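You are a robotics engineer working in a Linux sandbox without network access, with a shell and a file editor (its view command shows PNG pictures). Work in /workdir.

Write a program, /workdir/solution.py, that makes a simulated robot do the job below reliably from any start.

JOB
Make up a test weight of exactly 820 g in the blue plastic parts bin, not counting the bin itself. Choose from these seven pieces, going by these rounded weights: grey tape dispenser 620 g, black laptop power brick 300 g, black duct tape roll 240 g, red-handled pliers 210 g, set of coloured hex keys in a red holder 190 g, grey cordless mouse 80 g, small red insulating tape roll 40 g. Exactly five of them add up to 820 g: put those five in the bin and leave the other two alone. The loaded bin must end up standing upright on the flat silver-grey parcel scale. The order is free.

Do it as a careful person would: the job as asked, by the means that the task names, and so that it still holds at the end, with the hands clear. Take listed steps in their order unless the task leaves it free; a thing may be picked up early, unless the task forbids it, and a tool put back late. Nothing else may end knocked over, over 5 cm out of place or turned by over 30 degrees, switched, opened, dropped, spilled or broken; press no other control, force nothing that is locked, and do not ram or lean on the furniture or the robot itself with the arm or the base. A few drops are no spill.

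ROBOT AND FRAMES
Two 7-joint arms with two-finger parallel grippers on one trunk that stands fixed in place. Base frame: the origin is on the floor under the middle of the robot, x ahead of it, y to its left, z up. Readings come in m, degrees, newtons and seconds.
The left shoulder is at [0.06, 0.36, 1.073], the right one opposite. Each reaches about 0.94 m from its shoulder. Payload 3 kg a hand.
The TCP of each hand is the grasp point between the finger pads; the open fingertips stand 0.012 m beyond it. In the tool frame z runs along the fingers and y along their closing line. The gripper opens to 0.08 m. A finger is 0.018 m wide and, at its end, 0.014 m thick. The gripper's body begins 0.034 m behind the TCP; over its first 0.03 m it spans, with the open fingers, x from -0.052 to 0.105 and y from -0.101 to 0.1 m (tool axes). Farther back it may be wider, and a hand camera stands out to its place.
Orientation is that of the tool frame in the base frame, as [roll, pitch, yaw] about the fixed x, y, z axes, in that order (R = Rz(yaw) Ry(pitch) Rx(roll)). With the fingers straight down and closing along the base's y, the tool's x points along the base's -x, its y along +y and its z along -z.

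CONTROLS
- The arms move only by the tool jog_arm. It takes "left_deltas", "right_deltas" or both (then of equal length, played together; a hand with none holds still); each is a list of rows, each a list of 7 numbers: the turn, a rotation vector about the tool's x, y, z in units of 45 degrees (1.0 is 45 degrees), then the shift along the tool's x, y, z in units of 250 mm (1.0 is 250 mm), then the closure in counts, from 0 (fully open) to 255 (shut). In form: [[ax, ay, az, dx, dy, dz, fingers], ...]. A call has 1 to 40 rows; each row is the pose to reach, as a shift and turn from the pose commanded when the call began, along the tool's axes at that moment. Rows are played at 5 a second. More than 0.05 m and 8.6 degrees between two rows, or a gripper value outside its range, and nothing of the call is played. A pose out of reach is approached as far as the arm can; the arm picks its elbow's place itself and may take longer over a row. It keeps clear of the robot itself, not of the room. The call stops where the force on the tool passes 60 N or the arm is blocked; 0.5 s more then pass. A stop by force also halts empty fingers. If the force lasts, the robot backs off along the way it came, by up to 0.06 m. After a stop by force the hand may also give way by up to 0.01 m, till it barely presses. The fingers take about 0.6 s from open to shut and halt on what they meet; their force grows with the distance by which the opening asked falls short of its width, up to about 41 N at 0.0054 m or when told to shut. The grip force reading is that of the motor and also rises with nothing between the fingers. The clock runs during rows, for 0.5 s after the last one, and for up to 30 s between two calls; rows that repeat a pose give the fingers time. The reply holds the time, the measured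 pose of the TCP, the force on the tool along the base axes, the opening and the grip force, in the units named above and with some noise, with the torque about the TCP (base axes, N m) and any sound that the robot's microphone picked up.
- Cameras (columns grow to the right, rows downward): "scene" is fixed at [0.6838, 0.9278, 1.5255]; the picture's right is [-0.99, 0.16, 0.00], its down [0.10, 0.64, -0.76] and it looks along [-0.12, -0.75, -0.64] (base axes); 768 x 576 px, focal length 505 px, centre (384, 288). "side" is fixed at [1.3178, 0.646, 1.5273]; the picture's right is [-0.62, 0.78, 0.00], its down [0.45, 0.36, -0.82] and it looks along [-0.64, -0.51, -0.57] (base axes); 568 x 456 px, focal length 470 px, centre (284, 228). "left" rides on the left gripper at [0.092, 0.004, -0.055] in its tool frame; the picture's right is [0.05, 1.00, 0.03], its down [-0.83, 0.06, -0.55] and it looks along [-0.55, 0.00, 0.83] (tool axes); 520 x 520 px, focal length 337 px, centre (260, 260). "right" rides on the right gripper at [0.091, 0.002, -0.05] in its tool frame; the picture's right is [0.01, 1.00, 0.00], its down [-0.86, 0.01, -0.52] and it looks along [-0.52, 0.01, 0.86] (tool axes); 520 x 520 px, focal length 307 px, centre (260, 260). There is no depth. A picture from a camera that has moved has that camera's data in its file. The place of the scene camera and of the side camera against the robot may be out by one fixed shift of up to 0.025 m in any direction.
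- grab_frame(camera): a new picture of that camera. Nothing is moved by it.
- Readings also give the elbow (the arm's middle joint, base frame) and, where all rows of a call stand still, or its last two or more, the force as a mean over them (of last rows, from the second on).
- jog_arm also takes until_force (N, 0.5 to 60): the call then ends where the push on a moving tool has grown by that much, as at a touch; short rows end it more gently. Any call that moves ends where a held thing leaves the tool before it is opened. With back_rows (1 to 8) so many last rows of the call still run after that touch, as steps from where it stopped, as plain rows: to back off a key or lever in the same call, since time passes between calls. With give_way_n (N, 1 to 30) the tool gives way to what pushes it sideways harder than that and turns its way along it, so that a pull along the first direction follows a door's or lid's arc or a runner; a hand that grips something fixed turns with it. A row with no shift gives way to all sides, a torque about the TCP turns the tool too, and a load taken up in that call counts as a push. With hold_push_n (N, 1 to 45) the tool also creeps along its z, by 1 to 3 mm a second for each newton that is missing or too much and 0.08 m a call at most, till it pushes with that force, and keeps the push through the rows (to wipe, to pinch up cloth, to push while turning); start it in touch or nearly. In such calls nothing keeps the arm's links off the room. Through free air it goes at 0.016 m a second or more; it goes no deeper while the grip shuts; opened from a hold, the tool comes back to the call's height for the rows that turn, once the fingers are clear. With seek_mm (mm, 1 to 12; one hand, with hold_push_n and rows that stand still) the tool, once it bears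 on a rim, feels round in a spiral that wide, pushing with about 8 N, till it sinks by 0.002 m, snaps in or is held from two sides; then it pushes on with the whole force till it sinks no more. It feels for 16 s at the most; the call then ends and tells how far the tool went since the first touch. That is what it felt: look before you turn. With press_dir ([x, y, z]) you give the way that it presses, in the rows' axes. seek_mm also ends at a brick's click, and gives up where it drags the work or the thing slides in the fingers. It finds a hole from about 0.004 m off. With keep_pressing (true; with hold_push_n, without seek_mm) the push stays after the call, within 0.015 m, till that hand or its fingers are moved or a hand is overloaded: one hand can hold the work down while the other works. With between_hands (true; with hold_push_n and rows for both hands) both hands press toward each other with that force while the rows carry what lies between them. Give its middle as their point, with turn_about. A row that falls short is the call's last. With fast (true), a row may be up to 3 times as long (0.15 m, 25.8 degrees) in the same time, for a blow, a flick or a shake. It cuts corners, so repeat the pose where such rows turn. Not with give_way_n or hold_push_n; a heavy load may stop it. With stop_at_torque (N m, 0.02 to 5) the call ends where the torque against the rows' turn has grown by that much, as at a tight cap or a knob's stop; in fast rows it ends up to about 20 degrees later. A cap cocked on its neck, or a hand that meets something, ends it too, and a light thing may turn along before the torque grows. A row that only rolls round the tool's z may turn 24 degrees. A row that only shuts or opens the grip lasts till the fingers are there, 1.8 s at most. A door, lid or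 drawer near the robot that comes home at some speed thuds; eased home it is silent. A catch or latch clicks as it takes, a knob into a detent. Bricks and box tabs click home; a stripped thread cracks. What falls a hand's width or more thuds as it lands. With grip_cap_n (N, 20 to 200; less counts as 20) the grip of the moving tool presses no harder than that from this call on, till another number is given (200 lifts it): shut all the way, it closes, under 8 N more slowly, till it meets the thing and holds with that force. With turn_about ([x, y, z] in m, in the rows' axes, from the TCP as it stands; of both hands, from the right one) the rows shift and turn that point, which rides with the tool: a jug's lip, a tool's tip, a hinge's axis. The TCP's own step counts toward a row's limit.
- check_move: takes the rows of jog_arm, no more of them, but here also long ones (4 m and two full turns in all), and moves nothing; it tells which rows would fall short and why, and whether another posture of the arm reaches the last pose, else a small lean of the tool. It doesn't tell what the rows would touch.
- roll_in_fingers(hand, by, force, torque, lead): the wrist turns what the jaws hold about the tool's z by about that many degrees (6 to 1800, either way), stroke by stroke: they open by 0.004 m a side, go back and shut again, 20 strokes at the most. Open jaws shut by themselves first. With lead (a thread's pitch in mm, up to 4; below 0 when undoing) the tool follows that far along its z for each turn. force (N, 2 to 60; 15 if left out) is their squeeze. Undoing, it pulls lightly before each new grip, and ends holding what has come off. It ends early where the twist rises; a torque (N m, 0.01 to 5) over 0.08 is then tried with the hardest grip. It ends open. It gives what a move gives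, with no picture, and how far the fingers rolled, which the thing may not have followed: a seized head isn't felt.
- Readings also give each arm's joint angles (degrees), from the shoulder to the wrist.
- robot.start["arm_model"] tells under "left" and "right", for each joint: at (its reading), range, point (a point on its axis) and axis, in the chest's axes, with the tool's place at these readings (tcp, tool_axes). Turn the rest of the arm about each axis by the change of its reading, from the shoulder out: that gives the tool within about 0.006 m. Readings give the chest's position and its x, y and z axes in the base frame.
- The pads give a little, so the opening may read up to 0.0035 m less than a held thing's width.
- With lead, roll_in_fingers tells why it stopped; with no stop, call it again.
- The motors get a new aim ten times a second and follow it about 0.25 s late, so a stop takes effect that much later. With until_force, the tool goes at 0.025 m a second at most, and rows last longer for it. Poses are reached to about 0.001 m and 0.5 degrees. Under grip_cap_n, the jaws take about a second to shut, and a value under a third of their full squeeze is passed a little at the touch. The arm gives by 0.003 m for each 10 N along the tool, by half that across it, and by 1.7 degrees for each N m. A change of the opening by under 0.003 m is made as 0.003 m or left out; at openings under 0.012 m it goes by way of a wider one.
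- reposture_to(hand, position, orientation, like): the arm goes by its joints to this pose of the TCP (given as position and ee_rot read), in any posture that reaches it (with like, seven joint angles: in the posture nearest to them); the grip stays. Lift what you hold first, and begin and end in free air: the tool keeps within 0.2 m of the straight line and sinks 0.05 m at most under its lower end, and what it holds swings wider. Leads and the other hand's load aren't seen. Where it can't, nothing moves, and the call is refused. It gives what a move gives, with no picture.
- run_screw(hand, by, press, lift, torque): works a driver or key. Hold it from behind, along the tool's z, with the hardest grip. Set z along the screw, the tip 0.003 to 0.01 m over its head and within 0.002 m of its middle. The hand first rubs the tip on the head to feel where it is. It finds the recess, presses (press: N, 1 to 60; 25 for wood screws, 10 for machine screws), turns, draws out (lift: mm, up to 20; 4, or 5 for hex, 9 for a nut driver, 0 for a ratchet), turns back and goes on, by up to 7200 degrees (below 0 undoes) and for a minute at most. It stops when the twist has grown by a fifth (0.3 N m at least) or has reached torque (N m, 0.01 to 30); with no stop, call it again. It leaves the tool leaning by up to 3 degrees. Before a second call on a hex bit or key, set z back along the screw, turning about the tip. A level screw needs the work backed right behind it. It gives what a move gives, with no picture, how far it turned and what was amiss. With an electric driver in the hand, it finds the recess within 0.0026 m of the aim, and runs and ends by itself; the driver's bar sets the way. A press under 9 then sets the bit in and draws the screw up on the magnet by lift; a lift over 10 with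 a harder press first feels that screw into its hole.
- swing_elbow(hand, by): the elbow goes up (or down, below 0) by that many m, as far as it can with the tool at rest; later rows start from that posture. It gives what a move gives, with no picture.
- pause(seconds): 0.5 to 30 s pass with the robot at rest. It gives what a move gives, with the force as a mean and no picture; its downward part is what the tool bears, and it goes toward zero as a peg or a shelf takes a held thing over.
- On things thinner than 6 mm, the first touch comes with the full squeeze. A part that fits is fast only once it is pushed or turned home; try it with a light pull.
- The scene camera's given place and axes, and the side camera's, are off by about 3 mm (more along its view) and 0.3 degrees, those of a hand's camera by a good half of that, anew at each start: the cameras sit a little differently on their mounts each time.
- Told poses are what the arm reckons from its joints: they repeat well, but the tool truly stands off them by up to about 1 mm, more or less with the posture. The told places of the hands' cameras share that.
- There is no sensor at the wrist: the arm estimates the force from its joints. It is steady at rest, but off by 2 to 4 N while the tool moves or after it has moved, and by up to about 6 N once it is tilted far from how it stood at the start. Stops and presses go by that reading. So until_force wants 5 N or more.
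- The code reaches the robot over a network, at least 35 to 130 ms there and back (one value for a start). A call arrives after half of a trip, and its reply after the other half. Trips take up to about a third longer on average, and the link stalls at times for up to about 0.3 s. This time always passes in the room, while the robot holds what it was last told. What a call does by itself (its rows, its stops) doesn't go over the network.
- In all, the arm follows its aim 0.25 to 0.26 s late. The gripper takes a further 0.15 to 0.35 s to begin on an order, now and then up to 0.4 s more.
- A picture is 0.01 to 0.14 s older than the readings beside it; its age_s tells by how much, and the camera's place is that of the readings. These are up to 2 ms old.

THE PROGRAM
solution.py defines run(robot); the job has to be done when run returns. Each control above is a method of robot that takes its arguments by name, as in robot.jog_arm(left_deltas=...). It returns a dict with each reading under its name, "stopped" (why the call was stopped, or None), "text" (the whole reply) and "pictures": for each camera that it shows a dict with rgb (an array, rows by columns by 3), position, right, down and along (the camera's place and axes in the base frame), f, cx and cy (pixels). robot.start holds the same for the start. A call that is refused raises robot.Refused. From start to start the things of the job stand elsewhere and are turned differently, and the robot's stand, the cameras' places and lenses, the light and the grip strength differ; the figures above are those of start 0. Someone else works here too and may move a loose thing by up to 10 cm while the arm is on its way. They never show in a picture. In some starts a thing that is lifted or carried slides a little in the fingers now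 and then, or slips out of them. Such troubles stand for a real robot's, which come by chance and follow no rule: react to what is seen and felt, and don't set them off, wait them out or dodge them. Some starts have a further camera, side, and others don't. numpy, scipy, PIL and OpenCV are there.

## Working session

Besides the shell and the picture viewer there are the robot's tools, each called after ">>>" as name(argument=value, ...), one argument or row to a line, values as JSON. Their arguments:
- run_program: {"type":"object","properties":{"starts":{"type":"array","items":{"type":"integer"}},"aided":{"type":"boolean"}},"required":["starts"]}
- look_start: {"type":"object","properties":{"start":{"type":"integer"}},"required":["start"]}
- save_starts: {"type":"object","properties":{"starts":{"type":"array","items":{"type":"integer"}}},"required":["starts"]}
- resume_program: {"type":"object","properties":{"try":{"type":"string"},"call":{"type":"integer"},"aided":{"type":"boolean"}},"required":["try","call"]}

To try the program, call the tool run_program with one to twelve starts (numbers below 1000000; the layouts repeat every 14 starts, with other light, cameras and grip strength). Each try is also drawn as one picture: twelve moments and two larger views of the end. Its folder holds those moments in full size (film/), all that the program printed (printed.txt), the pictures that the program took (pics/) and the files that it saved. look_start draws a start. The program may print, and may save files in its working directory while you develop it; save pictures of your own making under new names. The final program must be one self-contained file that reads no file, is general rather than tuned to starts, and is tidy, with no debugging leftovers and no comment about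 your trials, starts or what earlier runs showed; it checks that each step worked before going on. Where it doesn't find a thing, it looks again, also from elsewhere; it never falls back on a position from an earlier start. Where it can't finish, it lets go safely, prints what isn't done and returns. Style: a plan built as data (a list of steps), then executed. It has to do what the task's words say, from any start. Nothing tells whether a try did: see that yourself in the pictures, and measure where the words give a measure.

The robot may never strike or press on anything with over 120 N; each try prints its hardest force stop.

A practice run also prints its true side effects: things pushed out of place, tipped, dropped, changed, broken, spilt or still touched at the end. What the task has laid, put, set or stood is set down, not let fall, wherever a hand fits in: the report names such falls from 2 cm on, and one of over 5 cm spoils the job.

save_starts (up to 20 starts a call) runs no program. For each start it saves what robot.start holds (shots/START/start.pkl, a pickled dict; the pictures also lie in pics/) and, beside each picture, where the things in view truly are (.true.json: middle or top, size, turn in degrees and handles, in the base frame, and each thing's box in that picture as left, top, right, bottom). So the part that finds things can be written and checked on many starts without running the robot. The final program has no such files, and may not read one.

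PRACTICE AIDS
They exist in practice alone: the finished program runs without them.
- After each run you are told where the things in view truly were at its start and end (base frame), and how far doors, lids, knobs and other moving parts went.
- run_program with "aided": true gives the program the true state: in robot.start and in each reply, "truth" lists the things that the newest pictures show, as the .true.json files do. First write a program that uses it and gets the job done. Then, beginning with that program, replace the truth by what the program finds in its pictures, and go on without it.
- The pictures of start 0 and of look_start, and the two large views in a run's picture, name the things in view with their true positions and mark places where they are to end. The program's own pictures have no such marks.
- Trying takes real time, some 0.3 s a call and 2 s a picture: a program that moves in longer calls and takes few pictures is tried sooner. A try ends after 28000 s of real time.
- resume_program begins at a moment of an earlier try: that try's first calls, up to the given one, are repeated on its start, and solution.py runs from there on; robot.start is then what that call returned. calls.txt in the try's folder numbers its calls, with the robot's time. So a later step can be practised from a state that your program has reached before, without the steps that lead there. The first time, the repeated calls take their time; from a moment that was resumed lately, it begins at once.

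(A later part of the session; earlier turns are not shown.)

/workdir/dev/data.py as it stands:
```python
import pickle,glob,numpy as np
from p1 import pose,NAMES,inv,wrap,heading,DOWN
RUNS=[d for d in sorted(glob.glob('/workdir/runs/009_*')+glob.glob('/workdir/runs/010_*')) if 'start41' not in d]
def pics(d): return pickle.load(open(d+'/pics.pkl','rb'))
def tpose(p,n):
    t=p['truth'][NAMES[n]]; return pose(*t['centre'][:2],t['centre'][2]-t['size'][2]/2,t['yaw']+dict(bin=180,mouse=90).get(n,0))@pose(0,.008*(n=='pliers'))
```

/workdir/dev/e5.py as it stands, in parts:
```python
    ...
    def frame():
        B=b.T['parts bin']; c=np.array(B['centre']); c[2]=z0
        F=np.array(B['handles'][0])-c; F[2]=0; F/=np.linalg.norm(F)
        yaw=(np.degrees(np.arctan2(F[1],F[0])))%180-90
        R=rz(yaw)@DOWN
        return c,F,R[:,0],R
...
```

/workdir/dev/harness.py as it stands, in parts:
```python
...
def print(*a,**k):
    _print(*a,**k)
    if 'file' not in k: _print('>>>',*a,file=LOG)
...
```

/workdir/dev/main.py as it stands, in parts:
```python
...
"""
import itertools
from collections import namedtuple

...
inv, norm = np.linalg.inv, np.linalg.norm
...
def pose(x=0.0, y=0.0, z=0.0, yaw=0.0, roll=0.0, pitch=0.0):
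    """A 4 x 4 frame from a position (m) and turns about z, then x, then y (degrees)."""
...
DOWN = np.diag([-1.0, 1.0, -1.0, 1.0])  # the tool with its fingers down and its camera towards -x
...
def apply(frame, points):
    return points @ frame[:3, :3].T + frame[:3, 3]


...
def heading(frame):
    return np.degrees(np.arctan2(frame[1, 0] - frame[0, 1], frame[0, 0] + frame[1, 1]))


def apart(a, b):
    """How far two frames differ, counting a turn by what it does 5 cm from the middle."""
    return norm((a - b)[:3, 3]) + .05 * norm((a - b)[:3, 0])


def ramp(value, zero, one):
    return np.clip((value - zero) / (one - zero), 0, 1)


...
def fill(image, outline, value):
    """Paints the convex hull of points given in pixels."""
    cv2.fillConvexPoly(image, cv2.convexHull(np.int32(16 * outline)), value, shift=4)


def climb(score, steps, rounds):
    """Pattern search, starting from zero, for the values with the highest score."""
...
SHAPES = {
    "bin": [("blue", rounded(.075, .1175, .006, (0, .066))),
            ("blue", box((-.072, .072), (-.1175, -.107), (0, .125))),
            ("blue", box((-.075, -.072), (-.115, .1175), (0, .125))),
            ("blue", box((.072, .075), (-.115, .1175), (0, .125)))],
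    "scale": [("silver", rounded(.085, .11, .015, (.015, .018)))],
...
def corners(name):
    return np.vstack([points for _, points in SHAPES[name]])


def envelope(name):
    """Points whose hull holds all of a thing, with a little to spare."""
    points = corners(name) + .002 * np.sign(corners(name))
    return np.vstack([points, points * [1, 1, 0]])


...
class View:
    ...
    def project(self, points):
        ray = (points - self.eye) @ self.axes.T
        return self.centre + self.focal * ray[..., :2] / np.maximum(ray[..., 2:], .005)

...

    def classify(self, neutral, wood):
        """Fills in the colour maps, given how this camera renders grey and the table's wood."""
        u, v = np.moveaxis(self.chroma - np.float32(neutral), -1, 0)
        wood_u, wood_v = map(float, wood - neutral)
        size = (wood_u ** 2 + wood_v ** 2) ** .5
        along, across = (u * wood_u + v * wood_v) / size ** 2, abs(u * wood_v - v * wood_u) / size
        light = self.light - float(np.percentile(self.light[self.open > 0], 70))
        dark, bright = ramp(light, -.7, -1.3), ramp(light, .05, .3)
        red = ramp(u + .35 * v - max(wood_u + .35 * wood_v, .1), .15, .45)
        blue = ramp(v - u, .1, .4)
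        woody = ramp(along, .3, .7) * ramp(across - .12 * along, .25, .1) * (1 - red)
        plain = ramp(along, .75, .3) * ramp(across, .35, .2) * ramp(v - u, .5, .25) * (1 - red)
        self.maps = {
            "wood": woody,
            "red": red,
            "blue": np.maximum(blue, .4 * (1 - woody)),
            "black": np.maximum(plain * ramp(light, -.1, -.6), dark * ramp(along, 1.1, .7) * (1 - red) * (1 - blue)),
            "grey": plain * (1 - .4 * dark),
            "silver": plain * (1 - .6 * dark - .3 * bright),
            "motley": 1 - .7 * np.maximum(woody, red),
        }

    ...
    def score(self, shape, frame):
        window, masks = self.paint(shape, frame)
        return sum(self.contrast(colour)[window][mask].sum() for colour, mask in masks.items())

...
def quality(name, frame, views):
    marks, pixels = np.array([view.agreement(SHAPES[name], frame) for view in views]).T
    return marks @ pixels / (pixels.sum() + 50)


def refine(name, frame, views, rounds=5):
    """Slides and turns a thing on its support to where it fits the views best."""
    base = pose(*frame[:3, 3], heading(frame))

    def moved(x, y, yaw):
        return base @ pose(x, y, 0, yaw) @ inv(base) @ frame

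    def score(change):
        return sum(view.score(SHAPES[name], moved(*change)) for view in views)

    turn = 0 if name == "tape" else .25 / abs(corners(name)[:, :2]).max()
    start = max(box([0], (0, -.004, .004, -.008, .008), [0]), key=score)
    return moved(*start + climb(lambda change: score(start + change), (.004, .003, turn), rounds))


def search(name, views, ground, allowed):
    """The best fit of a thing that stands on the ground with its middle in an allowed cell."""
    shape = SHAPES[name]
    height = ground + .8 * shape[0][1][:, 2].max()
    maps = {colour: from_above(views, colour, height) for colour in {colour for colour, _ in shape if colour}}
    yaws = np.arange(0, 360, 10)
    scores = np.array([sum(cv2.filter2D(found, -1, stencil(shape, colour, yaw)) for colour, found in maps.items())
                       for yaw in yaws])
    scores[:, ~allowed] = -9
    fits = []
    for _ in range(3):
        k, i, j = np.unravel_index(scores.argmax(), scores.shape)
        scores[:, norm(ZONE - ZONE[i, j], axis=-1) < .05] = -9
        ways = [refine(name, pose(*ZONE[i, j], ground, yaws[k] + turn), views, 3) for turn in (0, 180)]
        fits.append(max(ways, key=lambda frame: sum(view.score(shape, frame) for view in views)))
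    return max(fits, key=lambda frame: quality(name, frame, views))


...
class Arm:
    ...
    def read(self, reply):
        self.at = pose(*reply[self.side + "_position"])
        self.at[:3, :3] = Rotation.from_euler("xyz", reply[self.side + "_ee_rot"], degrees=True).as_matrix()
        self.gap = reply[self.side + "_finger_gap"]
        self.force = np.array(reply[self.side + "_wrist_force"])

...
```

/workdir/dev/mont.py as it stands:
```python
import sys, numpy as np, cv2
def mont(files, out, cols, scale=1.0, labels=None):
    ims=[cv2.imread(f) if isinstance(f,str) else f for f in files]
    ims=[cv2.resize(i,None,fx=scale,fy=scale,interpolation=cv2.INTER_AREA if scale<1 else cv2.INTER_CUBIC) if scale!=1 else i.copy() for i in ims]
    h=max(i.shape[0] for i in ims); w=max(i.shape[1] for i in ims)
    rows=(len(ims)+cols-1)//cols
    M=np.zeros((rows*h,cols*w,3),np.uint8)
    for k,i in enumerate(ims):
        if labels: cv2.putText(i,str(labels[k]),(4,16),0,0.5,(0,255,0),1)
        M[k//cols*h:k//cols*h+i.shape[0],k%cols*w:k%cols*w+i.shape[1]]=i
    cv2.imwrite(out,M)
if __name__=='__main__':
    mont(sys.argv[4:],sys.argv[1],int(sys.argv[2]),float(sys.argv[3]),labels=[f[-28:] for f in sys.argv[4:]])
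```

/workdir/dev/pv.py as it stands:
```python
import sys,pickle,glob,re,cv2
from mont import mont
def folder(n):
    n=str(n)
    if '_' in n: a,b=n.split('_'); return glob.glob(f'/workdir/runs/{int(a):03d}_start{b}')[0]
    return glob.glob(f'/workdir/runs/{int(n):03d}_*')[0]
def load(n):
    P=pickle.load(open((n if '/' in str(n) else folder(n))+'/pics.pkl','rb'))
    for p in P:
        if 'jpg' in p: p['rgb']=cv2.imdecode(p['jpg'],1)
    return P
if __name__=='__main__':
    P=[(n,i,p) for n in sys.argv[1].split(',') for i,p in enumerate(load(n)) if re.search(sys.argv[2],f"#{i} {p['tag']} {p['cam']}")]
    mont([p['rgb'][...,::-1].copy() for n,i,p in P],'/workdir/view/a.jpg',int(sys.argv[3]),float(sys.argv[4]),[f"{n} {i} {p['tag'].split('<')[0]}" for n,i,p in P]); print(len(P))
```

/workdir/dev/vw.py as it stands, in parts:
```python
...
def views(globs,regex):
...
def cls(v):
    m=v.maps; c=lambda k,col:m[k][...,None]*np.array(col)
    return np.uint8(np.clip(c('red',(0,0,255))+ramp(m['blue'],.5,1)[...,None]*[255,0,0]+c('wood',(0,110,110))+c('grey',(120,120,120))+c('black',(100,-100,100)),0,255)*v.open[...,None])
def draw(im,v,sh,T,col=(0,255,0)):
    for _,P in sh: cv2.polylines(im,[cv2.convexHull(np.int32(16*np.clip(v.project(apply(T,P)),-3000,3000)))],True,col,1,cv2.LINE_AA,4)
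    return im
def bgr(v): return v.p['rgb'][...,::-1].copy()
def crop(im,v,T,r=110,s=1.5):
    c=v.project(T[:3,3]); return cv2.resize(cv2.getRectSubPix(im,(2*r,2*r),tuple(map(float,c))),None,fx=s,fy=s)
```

View /workdir/view/a.jpg

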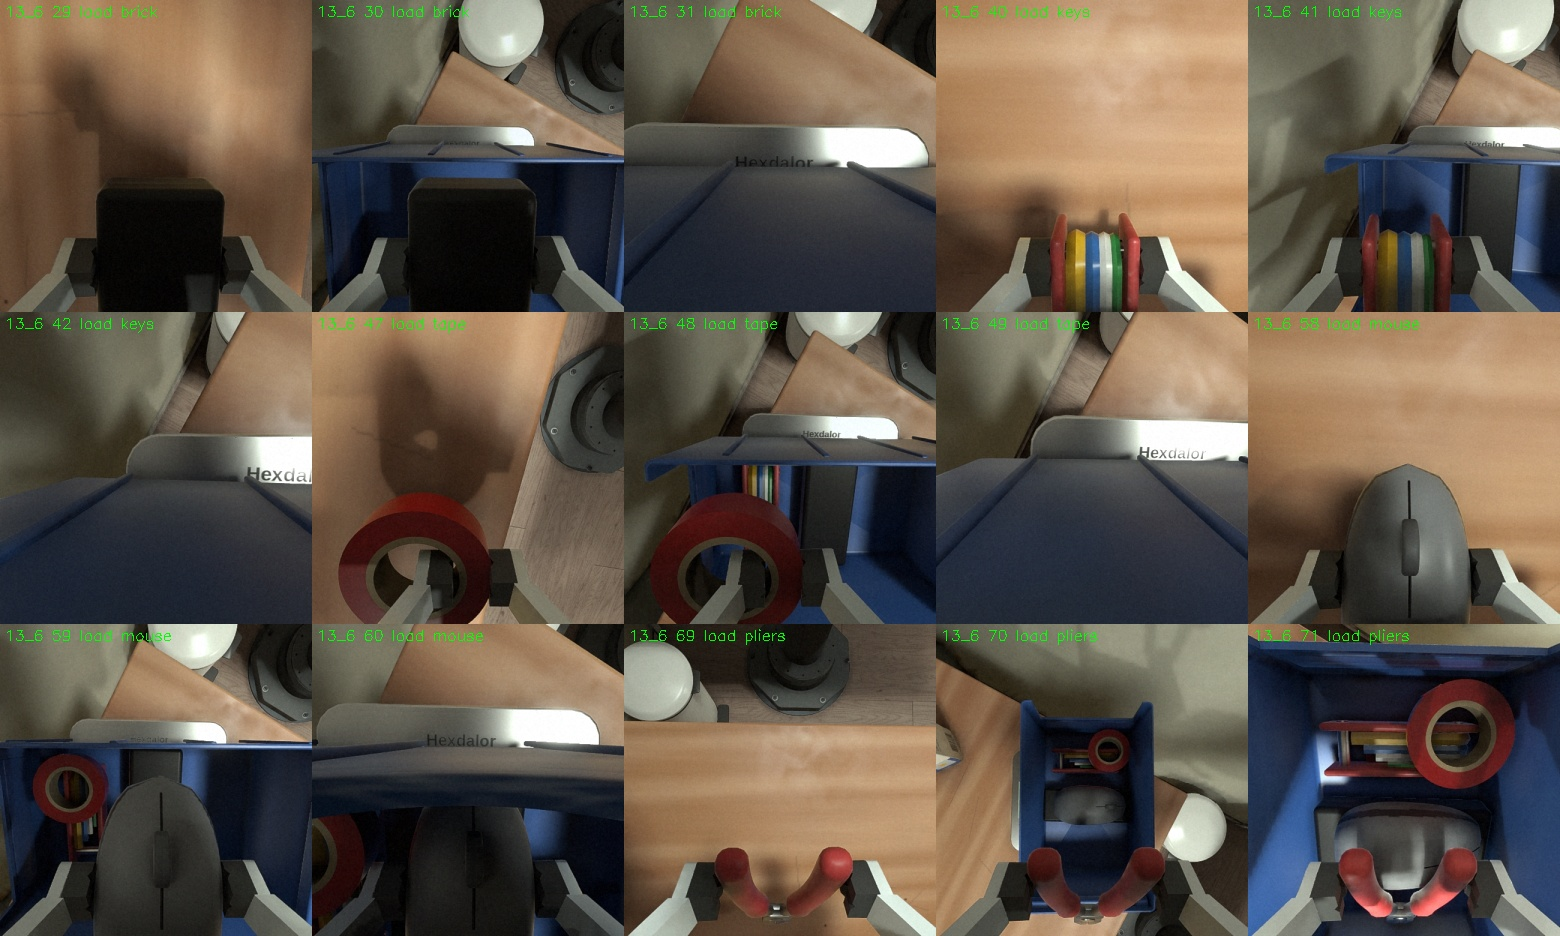

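```bash
cd /workdir/dev; cat > w3.py <<'EOF'
import re,glob,sys,numpy as np
for d in sorted(sum((glob.glob('/workdir/runs/'+g) for g in sys.argv[1].split(',')),[])):
    gap=1; last=None; force=0
    for l in open(d+'/log.txt'):
        m=re.search(r'gap ([\d.]+) ([\d.]+)',l)
        if m:
            gap,force=map(float,m.groups())
            if force<10: last=None
        m=re.search(r'pic#(\d+) \w (\S+) (\w+) true in tool (\[.*?\]) yaw (\S+) tilt (\S+)',l)
        if m and force>10:
            cur=np.array(eval(m[4])+[float(m[5]),float(m[6])])
            if last is not None and (abs(cur-last)[:3].max()>2.5 ): print(d[-9:],m[1],m[2].split('<')[0],m[3],last,'->',cur,gap,force)
            last=cur
EOF
python3 w3.py '013*'; grep -h '## \(hover\|loaded\|early\)' ../runs/013_start{3,6,7}/log.txt | sed -E 's/at \[[^]]*\]//' | cut -c1-130 | sort | awk '!/hover/ || NR%2==0'
```

```text
  ## early brick  [-0.    -0.     0.003]
  ## early keys  [ 0.    -0.001  0.114]
  ## hover bin  146 err [-0.5  2.2  0.2] -0 0.71 0.773
  ## hover brick  -1 err [ 1.2 -0.   0.8] 180 0.767 0.802
  ## hover brick  157 err [ 1.2 -0.  -0.3] 180 0.851 0.893
  ## hover brick  90 err [-0.2  2.3  0.4] -180 0.788 0.795
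  ## hover keys  0 err [-14.8  -0.3  -0.6] 0 0.576 0.612
  ## hover keys  25 err [-6.  -3.5 -0.6] -1 0.385 0.421
  ## hover keys  4 err [1.  0.  0.8] 0 0.542 0.547
  ## hover mouse  124 err [-1.  -0.5  0.8] 178 0.719 0.742
  ## hover mouse  2 err [ 2.   0.  -0.6] 179 0.729 0.74
  ## hover mouse  91 err [0.5 1.5 0.8] -180 0.584 0.582
  ## hover pliers  -30 err [-1.  -0.7 -0.3] -0 0.751 0.764
  ## hover pliers  166 err [ 2.2  1.2 -0.3] 1 0.769 0.778
  ## hover pliers  7 err [ 2.4 -1.2  0.8] -0 0.764 0.771
  ## hover tape  0 err [ 1.  -0.   0.2] -82 0.891 0.897
  ## loaded brick  29 err [2.  1.8 4.4] -178 in bin [ 1. -5. 18.] tilt 0 0.63
  ## loaded brick  72 err [1.2 4.  4.8] 179 in bin [ 1. -4. 18.] tilt 0 0.629
  ## loaded brick  77 err [0.6 3.5 3.7] -179 in bin [-1. -5. 19.] tilt 0 0.619
  ## loaded keys  27 err [-0.4 -3.4  7.4] 0 in bin [-2. 62. 19.] tilt 0 0.56
  ## loaded keys  72 err [ 4.6 -0.   8.8] -0 in bin [ 7. 63. 18.] tilt 0 0.478
  ## loaded keys  86 err [ 11.7  18.4 -29.3] -169 in bin [29. 69. 55.] tilt 54 0.304
  ## loaded mouse  31 err [-1.9 -2.4  4.4] -176 in bin [ 4. -7. 49.] tilt 0 0.531
  ## loaded mouse  71 err [4.3 8.8 4.7] 177 in bin [ 5. -5. 49.] tilt 0 0.513
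  ## loaded mouse  71 err [5.2 9.1 4.8] 179 in bin [ 6. -5. 49.] tilt 0 0.451
  ## loaded pliers  117 err [ 3.9 -4.5  2.6] 1 in bin [ -8. -35.  60.] tilt 36 0.484
  ## loaded pliers  161 err [ 5.7 -2.   9. ] -2 in bin [ -8. -35.  53.] tilt 32 0.479
  ## loaded pliers  165 err [5.4 0.7 7.9] -0 in bin [-10. -37.  54.] tilt 33 0.477
  ## loaded tape  27 err [-0.6  0.2  3.9] -47 in bin [31. 68. 41.] tilt 0 0.793
  ## loaded tape  73 err [ -14.2  -69.4 -209.7] 146 in bin [-48.  58. 255.] tilt 10 0.096
  ## loaded tape  74 err [0.5 0.2 4.2] 1 in bin [32. 70. 41.] tilt 0 0.75
```

```bash
cd /workdir/dev; cat > w4.py <<'EOF'
from vw import *
R={}
for v in views('013*',r'^#\d+ (pick|load|set_down)'):
    n=v.p['tag'].split()[-1]; tag=v.p['tag'].split()[0].split('<')[0]
    if tag=='pick':
        T=tpose(v.p,n); G=inv(v.tool)@T
        if v.tool[2,3]-T[2,3]>(.04 if n!='bin' else .12) or v.gap<.001: continue
    T=v.tool@G; base=pose(*v.tool[:3,3],heading(v.tool@DOWN))
    mv=lambda c: base@pose(c[0],0,c[1],pitch=c[2])@inv(base)@T
    c1=climb(lambda c:v.score(SHAPES[n],mv(c)),(.003,0,0),4)
    c3=climb(lambda c:v.score(SHAPES[n],mv(c)),(.003,.003,4),4)
    pitch=round(np.degrees(np.arcsin(v.tool[2,0])))
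    R.setdefault((n,pitch//10*10),[]).append([c1[0]*1000,*(c3*[1000,1000,1]),quality(n,T,[v]),quality(n,mv(c1),[v]),quality(n,mv(c3),[v])])
for k in sorted(R):
    E=np.array(R[k]); print(k,len(E),'mean',E.mean(0).round(2),'sd',E.std(0).round(2))
EOF
python3 w4.py
```

```text
('bin', 0) 13 mean [ 4.53  3.03 -3.03 -0.04  0.3   0.34  0.43] sd [9.   3.14 5.36 3.69 0.17 0.17 0.22]
('brick', 0) 8 mean [ 0.   -0.05 -1.83 -0.31  0.49  0.66  0.7 ] sd [4.03 4.05 2.88 1.71 0.16 0.1  0.11]
('brick', 10) 2 mean [ 0.38  0.38 -4.12  1.    0.74  0.77  0.92] sd [0.38 0.38 0.75 1.   0.05 0.02 0.02]
('brick', 20) 24 mean [8.78 5.59 3.33 7.33 0.53 0.6  0.61] sd [18.67 13.45 11.01 15.1   0.31  0.33  0.32]
('keys', -30) 2 mean [  4.5    8.44 -12.38  13.25   0.07   0.06   0.24] sd [0.75 0.19 2.62 2.75 0.01 0.01 0.06]
('keys', 0) 10 mean [ 0.23  0.34  1.05 -7.35  0.31  0.31  0.34] sd [1.42 0.89 3.37 5.42 0.05 0.05 0.06]
('keys', 20) 22 mean [ 1.98 -3.2   1.18 -8.57  0.33  0.34  0.37] sd [10.05 11.8   8.3  17.41  0.18  0.18  0.2 ]
('mouse', -30) 2 mean [-6.94 -8.25  5.25 -6.    0.22  0.45  0.52] sd [0.19 2.25 2.25 2.   0.   0.03 0.06]
('mouse', 0) 4 mean [ 1.12  2.91 -2.53 -7.12  0.68  0.7   0.77] sd [0.27 1.68 1.68 0.54 0.08 0.08 0.08]
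('mouse', 20) 12 mean [ 3.09  0.91 -6.19 -9.96  0.48  0.53  0.58] sd [5.87 6.58 8.08 9.67 0.18 0.11 0.12]
('pliers', -30) 4 mean [ 1.03  0.84 -0.38  1.    0.52  0.53  0.52] sd [0.49 1.34 2.28 1.73 0.08 0.08 0.09]
('pliers', -20) 1 mean [3.38 0.75 0.75 0.   0.57 0.58 0.6 ] sd [0. 0. 0. 0. 0. 0. 0.]
('pliers', -10) 2 mean [0.   0.19 0.19 0.   0.58 0.58 0.58] sd [0.   0.19 1.31 0.   0.   0.   0.  ]
('pliers', 0) 6 mean [ 2.5   3.38 -3.63 -0.17  0.65  0.66  0.72] sd [1.91 1.47 1.57 0.75 0.03 0.03 0.05]
('pliers', 10) 1 mean [2.25 0.75 1.88 1.   0.55 0.54 0.61] sd [0. 0. 0. 0. 0. 0. 0.]
('pliers', 20) 1 mean [-1.5  -4.12 -2.25  0.    0.74  0.75  0.77] sd [0. 0. 0. 0. 0. 0. 0.]
('pliers', 30) 3 mean [ 1.13  0.   -1.88 -0.5   0.58  0.59  0.6 ] sd [0.   2.39 0.31 0.71 0.05 0.05 0.06]
('tape', 10) 12 mean [ 10.72  10.25  -5.03 -14.21   0.62   0.64   0.66] sd [19.8  19.99 17.03 21.54  0.36  0.37  0.38]
```

```bash
cd /workdir/dev; sed -n '/^180 /,/^190 /p' ../runs/013_start7/log.txt | cut -c1-180; python3 pv.py 13_7 '^#(44|46|48|49) ' 4 .7
```

```text
180 t361 r let_go<load tape [771.8, -432.0, 847.2] F [-1.0, 0.5, 3.9] gap 0.0208 0.1 
181 t363 r let_go<load tape [771.4, -432.0, 892.3] F [-1.8, 0.5, -0.7] gap 0.0208 0.0 
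182 t366 r travel<look_at<inspect bin [755.2, -338.9, 1061.4] F [-0.9, 0.2, 1.0] gap 0.0208 0.0 
183 t367 r look_at<inspect<check_bin bin [755.1, -339.3, 1061.1] F [-1.3, 0.4, 0.4] gap 0.08 0.0 
184   pic#48 r look_at<inspect<check_bin bin true in tool [48.7, 1.0, -205.9] yaw -180 tilt 0 at [0.737, -0.388, 0.856] 72.0
  ## inspect bin at [ 0.739 -0.388  0.794] -107 err [ 1.9 -0.4  0.3] 1 0.479
  ## loaded tape at [ 0.793 -0.429  0.83 ] 73 err [ -14.2  -69.4 -209.7] 146 in bin [-48.  58. 255.] tilt 10 0.096
185 t372 r travel<travel<look_at mouse [430.6, -503.3, 1148.3] F [-1.2, 2.0, 0.0] gap 0.08 0.0 
186 t373 r travel<travel<look_at mouse [430.8, -503.2, 1148.2] F [-1.2, 2.0, -0.1] gap 0.08 0.1 
187 t374 r travel<travel<look_at mouse [430.8, -503.2, 1148.2] F [-1.2, 2.0, 0.0] gap 0.08 0.1 
188 t375 r travel<travel<look_at mouse [430.8, -503.2, 1148.2] F [-1.2, 2.0, 0.0] gap 0.08 0.0 
189 t380 l travel<look_at<inspect mouse [676.8, 437.7, 952.0] F [0.7, -0.2, 1.4] gap 0.048 0.0 
190 t381 l look_at<inspect<pick mouse [676.7, 437.6, 952.0] F [0.7, -0.2, 1.5] gap 0.08 0.0 
4
```

View /workdir/view/a.jpg

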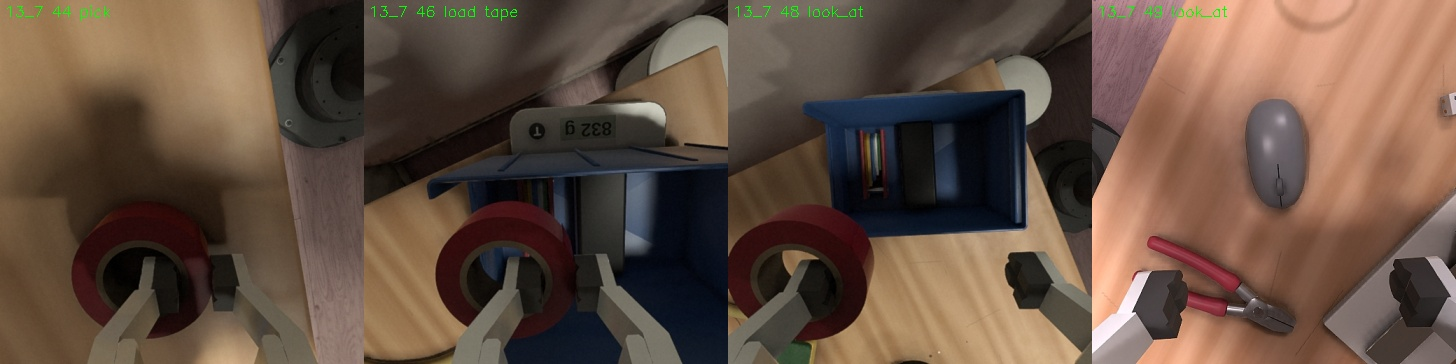

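```bash
cd /workdir/dev; python3 - <<'EOF'
m=open('main.py').read()
m=m.replace("import itertools\n","import copy\nimport itertools\n")
m=m.replace('''    def classify(self, neutral, wood):''','''    def hiding(self, name, frame):
        """The same view without the part that a thing covers."""
        view = copy.copy(self)
        view.open, view.contrasts = self.open.copy(), {}
        fill(view.open, self.project(apply(frame, envelope(name))), 0)
        return view

    def classify(self, neutral, wood):''')
open('main.py','w').write(m)
EOF
cat > w5.py <<'EOF'
from vw import *
R={}; ims=[]
def add(k,F,T,*q): D=inv(T)@F; R.setdefault(k,[]).append([*D[:2,3]*1000,heading(D),*q])
for v in views(sys.argv[1],r'^#\d+ (pick|load|set_down|look_at)'):
    n=v.p['tag'].split()[-1]; full=v.p['tag'].split()[0]; tag=full.split('<')[0]
    T=tpose(v.p,n)
    if 'check_bin' in full:
        S=tpose(v.p,'scale'); h=v.hiding('bin',T); F=refine('scale',S,[h]); add('scale under bin',F,S,quality('scale',F,[h]),max(quality('scale',S@pose(*d),[h]) for d in((.04,0),(-.04,0),(0,.04),(0,-.04))))
    elif tag=='look_at': near=v
    elif tag=='pick' and v.tool[2,3]-T[2,3]>(.04 if n!='bin' else .12):
        if apart(tpose(near.p,n),T)>.005: continue
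        hover=v
        for k,V in (('near',[near]),('hover',[v]),('both',[near,v])): F=refine(n,T@pose(.002,.001),V); add(n+' '+k,F,T,quality(n,F,V))
    elif tag=='pick':
        G=inv(v.tool)@T; k=0
        if n=='brick' and abs(v.tool[2,0])>.3: F=refine(n,T@pose(.002,.001),[v]); add(n+' grip',F,T,quality(n,F,[v]))
    elif tag=='set_down' and n=='bin':
        S=tpose(v.p,'scale'); h=v.hiding('bin',v.tool@G); F=refine('scale',S,[h]); add('scale under held bin',F,S,quality('scale',F,[h]),max(quality('scale',S@pose(*d),[h]) for d in((.04,0),(-.04,0),(0,.04),(0,-.04))))
        ims+=[draw(bgr(v),v,SHAPES['scale'],S),cls(h)]
    elif tag=='load':
        k+=1
        if k==2:
            B=tpose(v.p,'bin'); h=v.hiding(n,v.tool@G); F=refine('bin',B,[h]); add('bin under '+n,F,B,quality('bin',F,[h]))
            if n=='brick': T=v.tool@G; F=refine(n,T@pose(.002,.001),[v]); add(n+' over',F,T,quality(n,F,[v]))
for k in sorted(R):
    E=np.array(R[k]); print(f'{k:22}',len(E),'mean',E.mean(0)[:3].round(1),'sd',E.std(0)[:3].round(1),'max',abs(E).max(0)[:3].round(1),'q',E.min(0)[3:].round(2),E.max(0)[3:].round(2))
mont(ims[:12],'/workdir/view/a.jpg',6,.5)
EOF
python3 w5.py '013*'
```

```text
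bin both               7 mean [-0.5  0.6  0.1] sd [1.2 0.9 0.4] max [2.3 2.7 0.5] q [0.55] [0.78]
bin hover              7 mean [-0.6  5.9 -0.1] sd [1.7 5.7 0.5] max [ 3.  15.   1.1] q [0.52] [0.85]
bin near               7 mean [-0.2  0.5  0.1] sd [0.8 1.1 0.3] max [1.5 3.1 0.5] q [0.64] [0.73]
bin under brick        6 mean [-2.  -0.3 -0. ] sd [1.9 1.8 0.3] max [3.5 3.6 0.5] q [0.41] [0.58]
bin under keys         5 mean [-2.2 -0.4  0.2] sd [2.9 1.9 0.2] max [4.  4.  0.5] q [0.3] [0.51]
bin under mouse        3 mean [-0.2  0.7  0.1] sd [0.5 0.5 0.4] max [0.7 1.3 0.5] q [0.55] [0.67]
bin under pliers       3 mean [ 0.2 -3.4  0.1] sd [0.1 4.3 0.1] max [0.2 9.5 0.3] q [0.5] [0.72]
bin under tape         3 mean [-2.8 -0.3  0.2] sd [0.4 0.2 0.1] max [3.2 0.6 0.3] q [0.27] [0.37]
brick both             11 mean [ 0.3  0.4 -0.1] sd [1.7 1.2 0.3] max [5.  3.1 0.5] q [0.69] [0.89]
brick grip             6 mean [-0.8  1.5  0.2] sd [1.8 1.2 0.5] max [2.8 3.6 0.9] q [0.67] [0.87]
brick hover            11 mean [ 0.   0.5 -0.1] sd [2.2 1.5 0.2] max [5.  2.9 0.5] q [0.67] [0.92]
brick near             11 mean [ 0.2  0.3 -0.2] sd [1.7 1.1 0.6] max [3.5 2.5 1.2] q [0.73] [0.89]
brick over             6 mean [-0.2  1.1 -0.1] sd [2.7 0.7 0.2] max [4.  2.1 0.5] q [0.77] [0.91]
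keys both              12 mean [-0.2 -0.  -0.1] sd [1.3 1.  0.6] max [2.5 2.5 1.2] q [0.43] [0.58]
keys hover             12 mean [-0.3 -0.1  0. ] sd [1.7 1.2 0.5] max [3.  2.7 1.2] q [0.43] [0.57]
keys near              12 mean [-0.6  0.   0.1] sd [0.9 0.8 0.5] max [2.  1.6 0.9] q [0.4] [0.59]
mouse both             6 mean [-1.   0.2 -0.7] sd [0.8 0.8 1.3] max [2.  1.1 2.2] q [0.61] [0.76]
mouse hover            6 mean [-0.9  0.8  0.7] sd [1.5 0.6 1.4] max [3.  1.6 3.4] q [0.59] [0.77]
mouse near             6 mean [-1.3 -0.3 -0.5] sd [1.3 1.2 1.4] max [3.2 2.  2.8] q [0.66] [0.79]
pliers both            6 mean [ 0.1 -0.1 -0.1] sd [1.6 0.4 0.3] max [2.3 0.7 0.5] q [0.74] [0.82]
pliers hover           6 mean [ 0.3 -0.1 -0.1] sd [1.5 0.5 0.2] max [2.3 1.1 0.5] q [0.71] [0.84]
pliers near            6 mean [-0.4 -0.  -0.1] sd [1.6 0.5 0.4] max [3.  0.8 0.7] q [0.78] [0.82]
scale under bin        26 mean [ 3.8 -0.9 -1.3] sd [11.3  7.5  3.6] max [56.3 37.5 18.9] q [-0.03  0.  ] [0.78 0.55]
scale under held bin   6 mean [-7.8 -3.1  2.6] sd [17.7  7.6  6.8] max [47.3 20.  17.8] q [0. 0.] [0.85 0.59]
tape both              3 mean [ 0.6 -0.  -0. ] sd [0.8 0.8 0. ] max [1.8 1.  0. ] q [0.84] [0.89]
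tape hover             3 mean [ 0.7 -0.4 -0. ] sd [1.  0.7 0. ] max [2.  0.9 0. ] q [0.83] [0.89]
tape near              3 mean [ 0.4  0.2 -0. ] sd [0.6 0.9 0. ] max [1.3 1.1 0. ] q [0.85] [0.87]
```

```bash
cd /workdir/dev; cp ../view/a.jpg ../view/b.jpg; cat > w1.py <<'EOF'
from vw import *
ims=[];L=[]; n='brick'
for v in views('012*,013*','look_at<inspect<pick '+n):
    T=tpose(v.p,n); F=refine(n,T,[v]); H=pose(yaw=heading(v.tool@DOWN)); e=(inv(H)@(F-T))[:2,3]*1000
    s=np.array([v.score(SHAPES[n],T@pose(x/1000)) for x in range(-6,7)])
    print(v.id,v.p['cam'][0],e.round(1),round(quality(n,F,[v]),2),(s-s.max()).round().astype(int))
    if abs(e[0])>1.9: ims+=[crop(draw(bgr(v),v,SHAPES[n],T),v,T,130),crop(draw(cls(v),v,SHAPES[n],F),v,T,130)]
mont(ims,'/workdir/view/a.jpg',4,.9)
EOF
python3 w1.py
```

```text
12_1#19 l [ 0.2 -0. ] 0.91 [-653 -543 -418 -273 -118  -16    0  -52 -158 -293 -418 -532 -638]
12_1#22 r [0.  0.6] 0.82 [-719 -625 -538 -450 -308 -133    0  -38  -77  -97 -173 -309 -441]
12_6#19 l [ 3.8 -0.4] 0.69 [-302 -190  -87  -86 -113 -123 -131 -116  -74  -24    0  -84 -201]
12_6#22 r [ 0.5 -0.4] 0.81 [-706 -576 -419 -268  -61    0  -17  -45 -165 -332 -474 -629 -735]
13_0#20 l [ 1.  -0.2] 0.89 [-571 -452 -310 -163  -21    0  -41 -168 -302 -445 -561 -674 -775]
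13_0#24 r [1.5 2.2] 0.87 [-663 -564 -478 -383 -233 -117  -30    0  -47 -146 -268 -405 -493]
13_11#20 l [-0.5 -1.9] 0.84 [-287 -187 -107  -67  -26    0    0  -65 -195 -334 -438 -541 -640]
13_11#24 r [0.5 0. ] 0.84 [-502 -412 -318 -207 -140  -48    0   -3 -143 -265 -390 -454 -530]
13_12#20 l [-1.7  0. ] 0.87 [-678 -586 -496 -388 -273 -143  -45   -6    0  -57 -134 -218 -326]
13_12#24 r [2.5 1.4] 0.87 [-562 -457 -371 -229  -87  -61  -31    0  -59 -172 -279 -414 -551]
13_3#20 r [1.8 0.6] 0.86 [-546 -418 -284 -118    0  -16  -50 -118 -208 -346 -474 -605 -713]
13_6#22 l [3.7 0.4] 0.72 [-382 -258 -134  -64  -81  -95  -99  -85  -58  -10    0  -97 -222]
13_6#26 r [ 1. -0.] 0.83 [-777 -648 -506 -345 -160    0  -29  -60 -183 -376 -514 -663 -783]
13_7#20 l [ 2. -0.] 0.87 [-629 -488 -319 -122    0  -56 -140 -204 -280 -376 -493 -630 -749]
13_7#24 r [ 1.5 -0.7] 0.8 [-477 -381 -271 -133  -12    0  -34  -78 -142 -186 -298 -406 -496]
```

View /workdir/view/a.jpg

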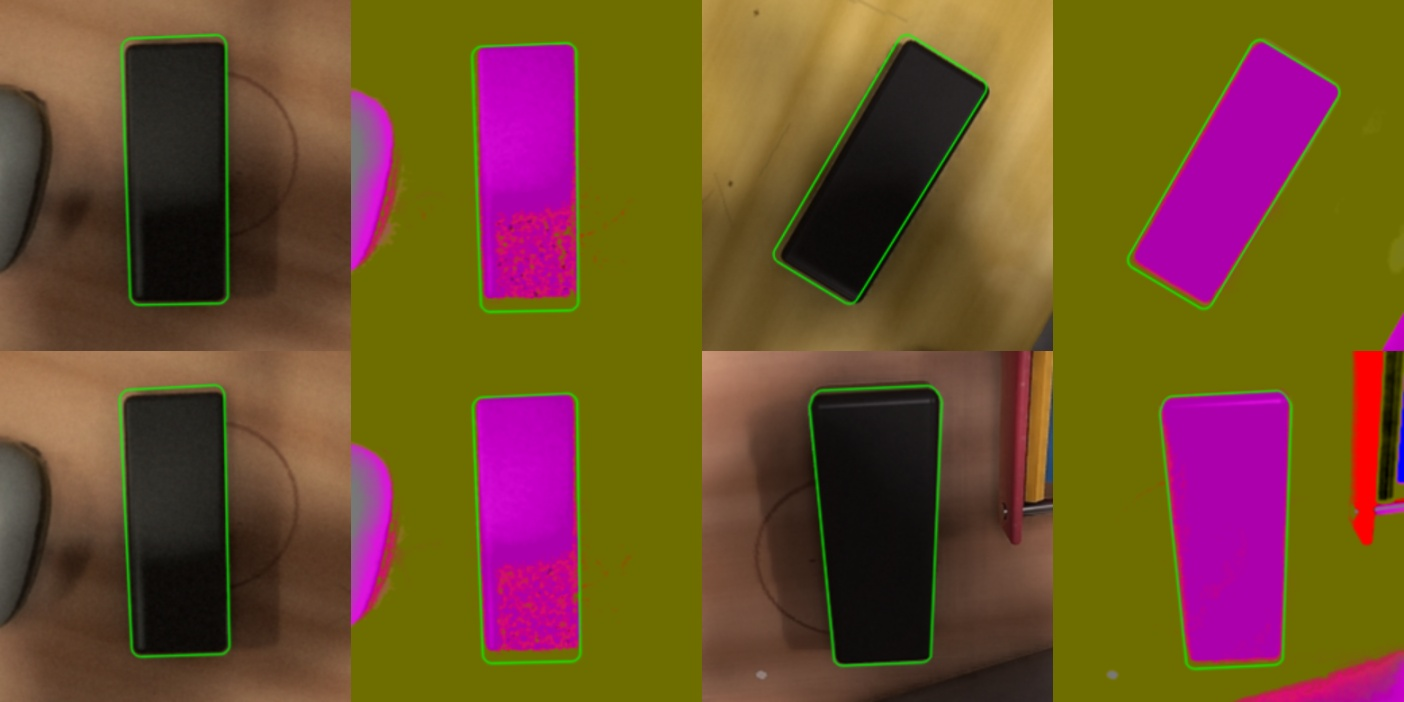

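View /workdir/view/b.jpg

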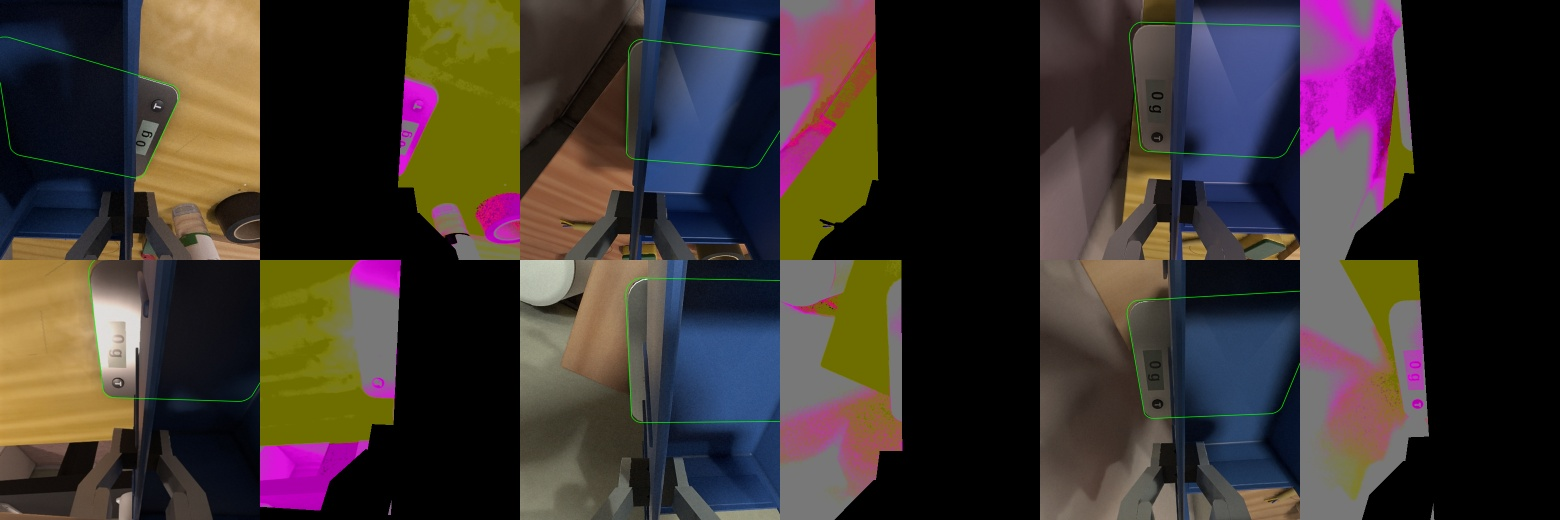

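```bash
cd /workdir/dev; python3 - <<'EOF'
m=open('main.py').read()
old=m[m.index("def refine(name"):m.index("def search(name")]
new='''def refine(name, frame, views, rounds=5):
    """Slides and turns a thing on its support to where it fits the views best, at about its usual size."""
    base = pose(*frame[:3, 3], heading(frame))

    def moved(x, y, yaw):
        return base @ pose(x, y, 0, yaw) @ inv(base) @ frame

    def score(change):
        size = 1 + np.clip(change[3], -.05, .05)
        return sum(view.score(SHAPES[name], moved(*change[:3]) * [size, size, 1, 1]) for view in views)

    turn = 0 if name == "tape" else .25 / abs(corners(name)[:, :2]).max()
    start = max((np.array([0, y, 0, 0]) for y in (0, -.004, .004, -.008, .008)), key=score)
    return moved(*(start + climb(lambda change: score(start + change), (.004, .003, turn, .03), rounds))[:3])


'''
m=m.replace(old,new)
m=m.replace("red = ramp(u + .35 * v - max(wood_u + .35 * wood_v, .1), .15, .45)","red = ramp(u + .35 * v - max(wood_u + .35 * wood_v, .1), .15, .45) * ramp(self.light + u, 2.6, 3.1)")
open('main.py','w').write(m)
EOF
python3 w5.py '012*,013*' | grep -v 'scale\|hover'
```

```text
bin both               7 mean [-0.4  0.3  0.1] sd [0.8 0.7 0.3] max [1.5 1.7 0.5] q [0.48] [0.72]
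bin near               7 mean [-0.3  0.2  0.1] sd [0.9 0.8 0.3] max [1.5 1.9 0.5] q [0.63] [0.73]
bin under brick        8 mean [-2.4 -2.9  0.5] sd [4.8 9.2 0.9] max [12.  24.9  2.7] q [0.07] [0.53]
bin under keys         6 mean [-2.6 -2.6  0.5] sd [2.5 5.6 0.7] max [ 4.  14.6  2.1] q [0.11] [0.52]
bin under mouse        3 mean [0.1 1.4 0.1] sd [0.4 0.9 0.4] max [0.5 2.6 0.5] q [0.56] [0.67]
bin under pliers       3 mean [ 0.1 -2.4  0. ] sd [0.5 4.2 0.2] max [0.8 8.4 0.3] q [0.5] [0.71]
bin under tape         3 mean [-2.7  0.6  0. ] sd [0.7 1.2 0.2] max [3.2 2.2 0.3] q [0.27] [0.31]
brick both             11 mean [ 0.1  0.4 -0.1] sd [1.3 1.2 0.3] max [2.3 2.5 0.5] q [0.61] [0.88]
brick grip             8 mean [-0.2  1.   0.2] sd [2.5 1.3 0.4] max [4.  3.6 0.9] q [0.65] [0.86]
brick near             11 mean [-0.2  0.4 -0.1] sd [1.1 1.1 0.5] max [2.  2.7 0.9] q [0.71] [0.89]
brick over             8 mean [-4.7  5.3  4.3] sd [12.9 11.1 11.8] max [38.  34.5 35.5] q [0.01] [0.83]
keys both              12 mean [-0.6  0.1  0.1] sd [1.2 1.1 0.3] max [2.3 2.7 0.9] q [0.42] [0.58]
keys near              12 mean [-0.8  0.1  0.1] sd [1.2 0.9 0.3] max [2.5 1.8 0.6] q [0.37] [0.59]
mouse both             6 mean [-1.5  0.3 -0.5] sd [1.4 0.4 0.4] max [3.3 1.  1.1] q [0.6] [0.75]
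mouse near             6 mean [-1.   0.2 -0.1] sd [1.5 0.4 0.8] max [3.5 0.6 1.4] q [0.65] [0.79]
pliers both            6 mean [ 0.7 -0.  -0.1] sd [0.8 0.4 0.3] max [2.  0.5 0.4] q [0.73] [0.82]
pliers near            6 mean [ 0.3 -0.1 -0.1] sd [1.  0.5 0.4] max [2.  0.6 0.5] q [0.77] [0.82]
tape both              3 mean [ 0.6 -0.1 -0. ] sd [0.8 0.7 0. ] max [1.8 1.1 0. ] q [0.85] [0.89]
tape near              3 mean [ 0.3  0.2 -0. ] sd [0.5 0.9 0. ] max [1.  1.1 0. ] q [0.85] [0.87]
```

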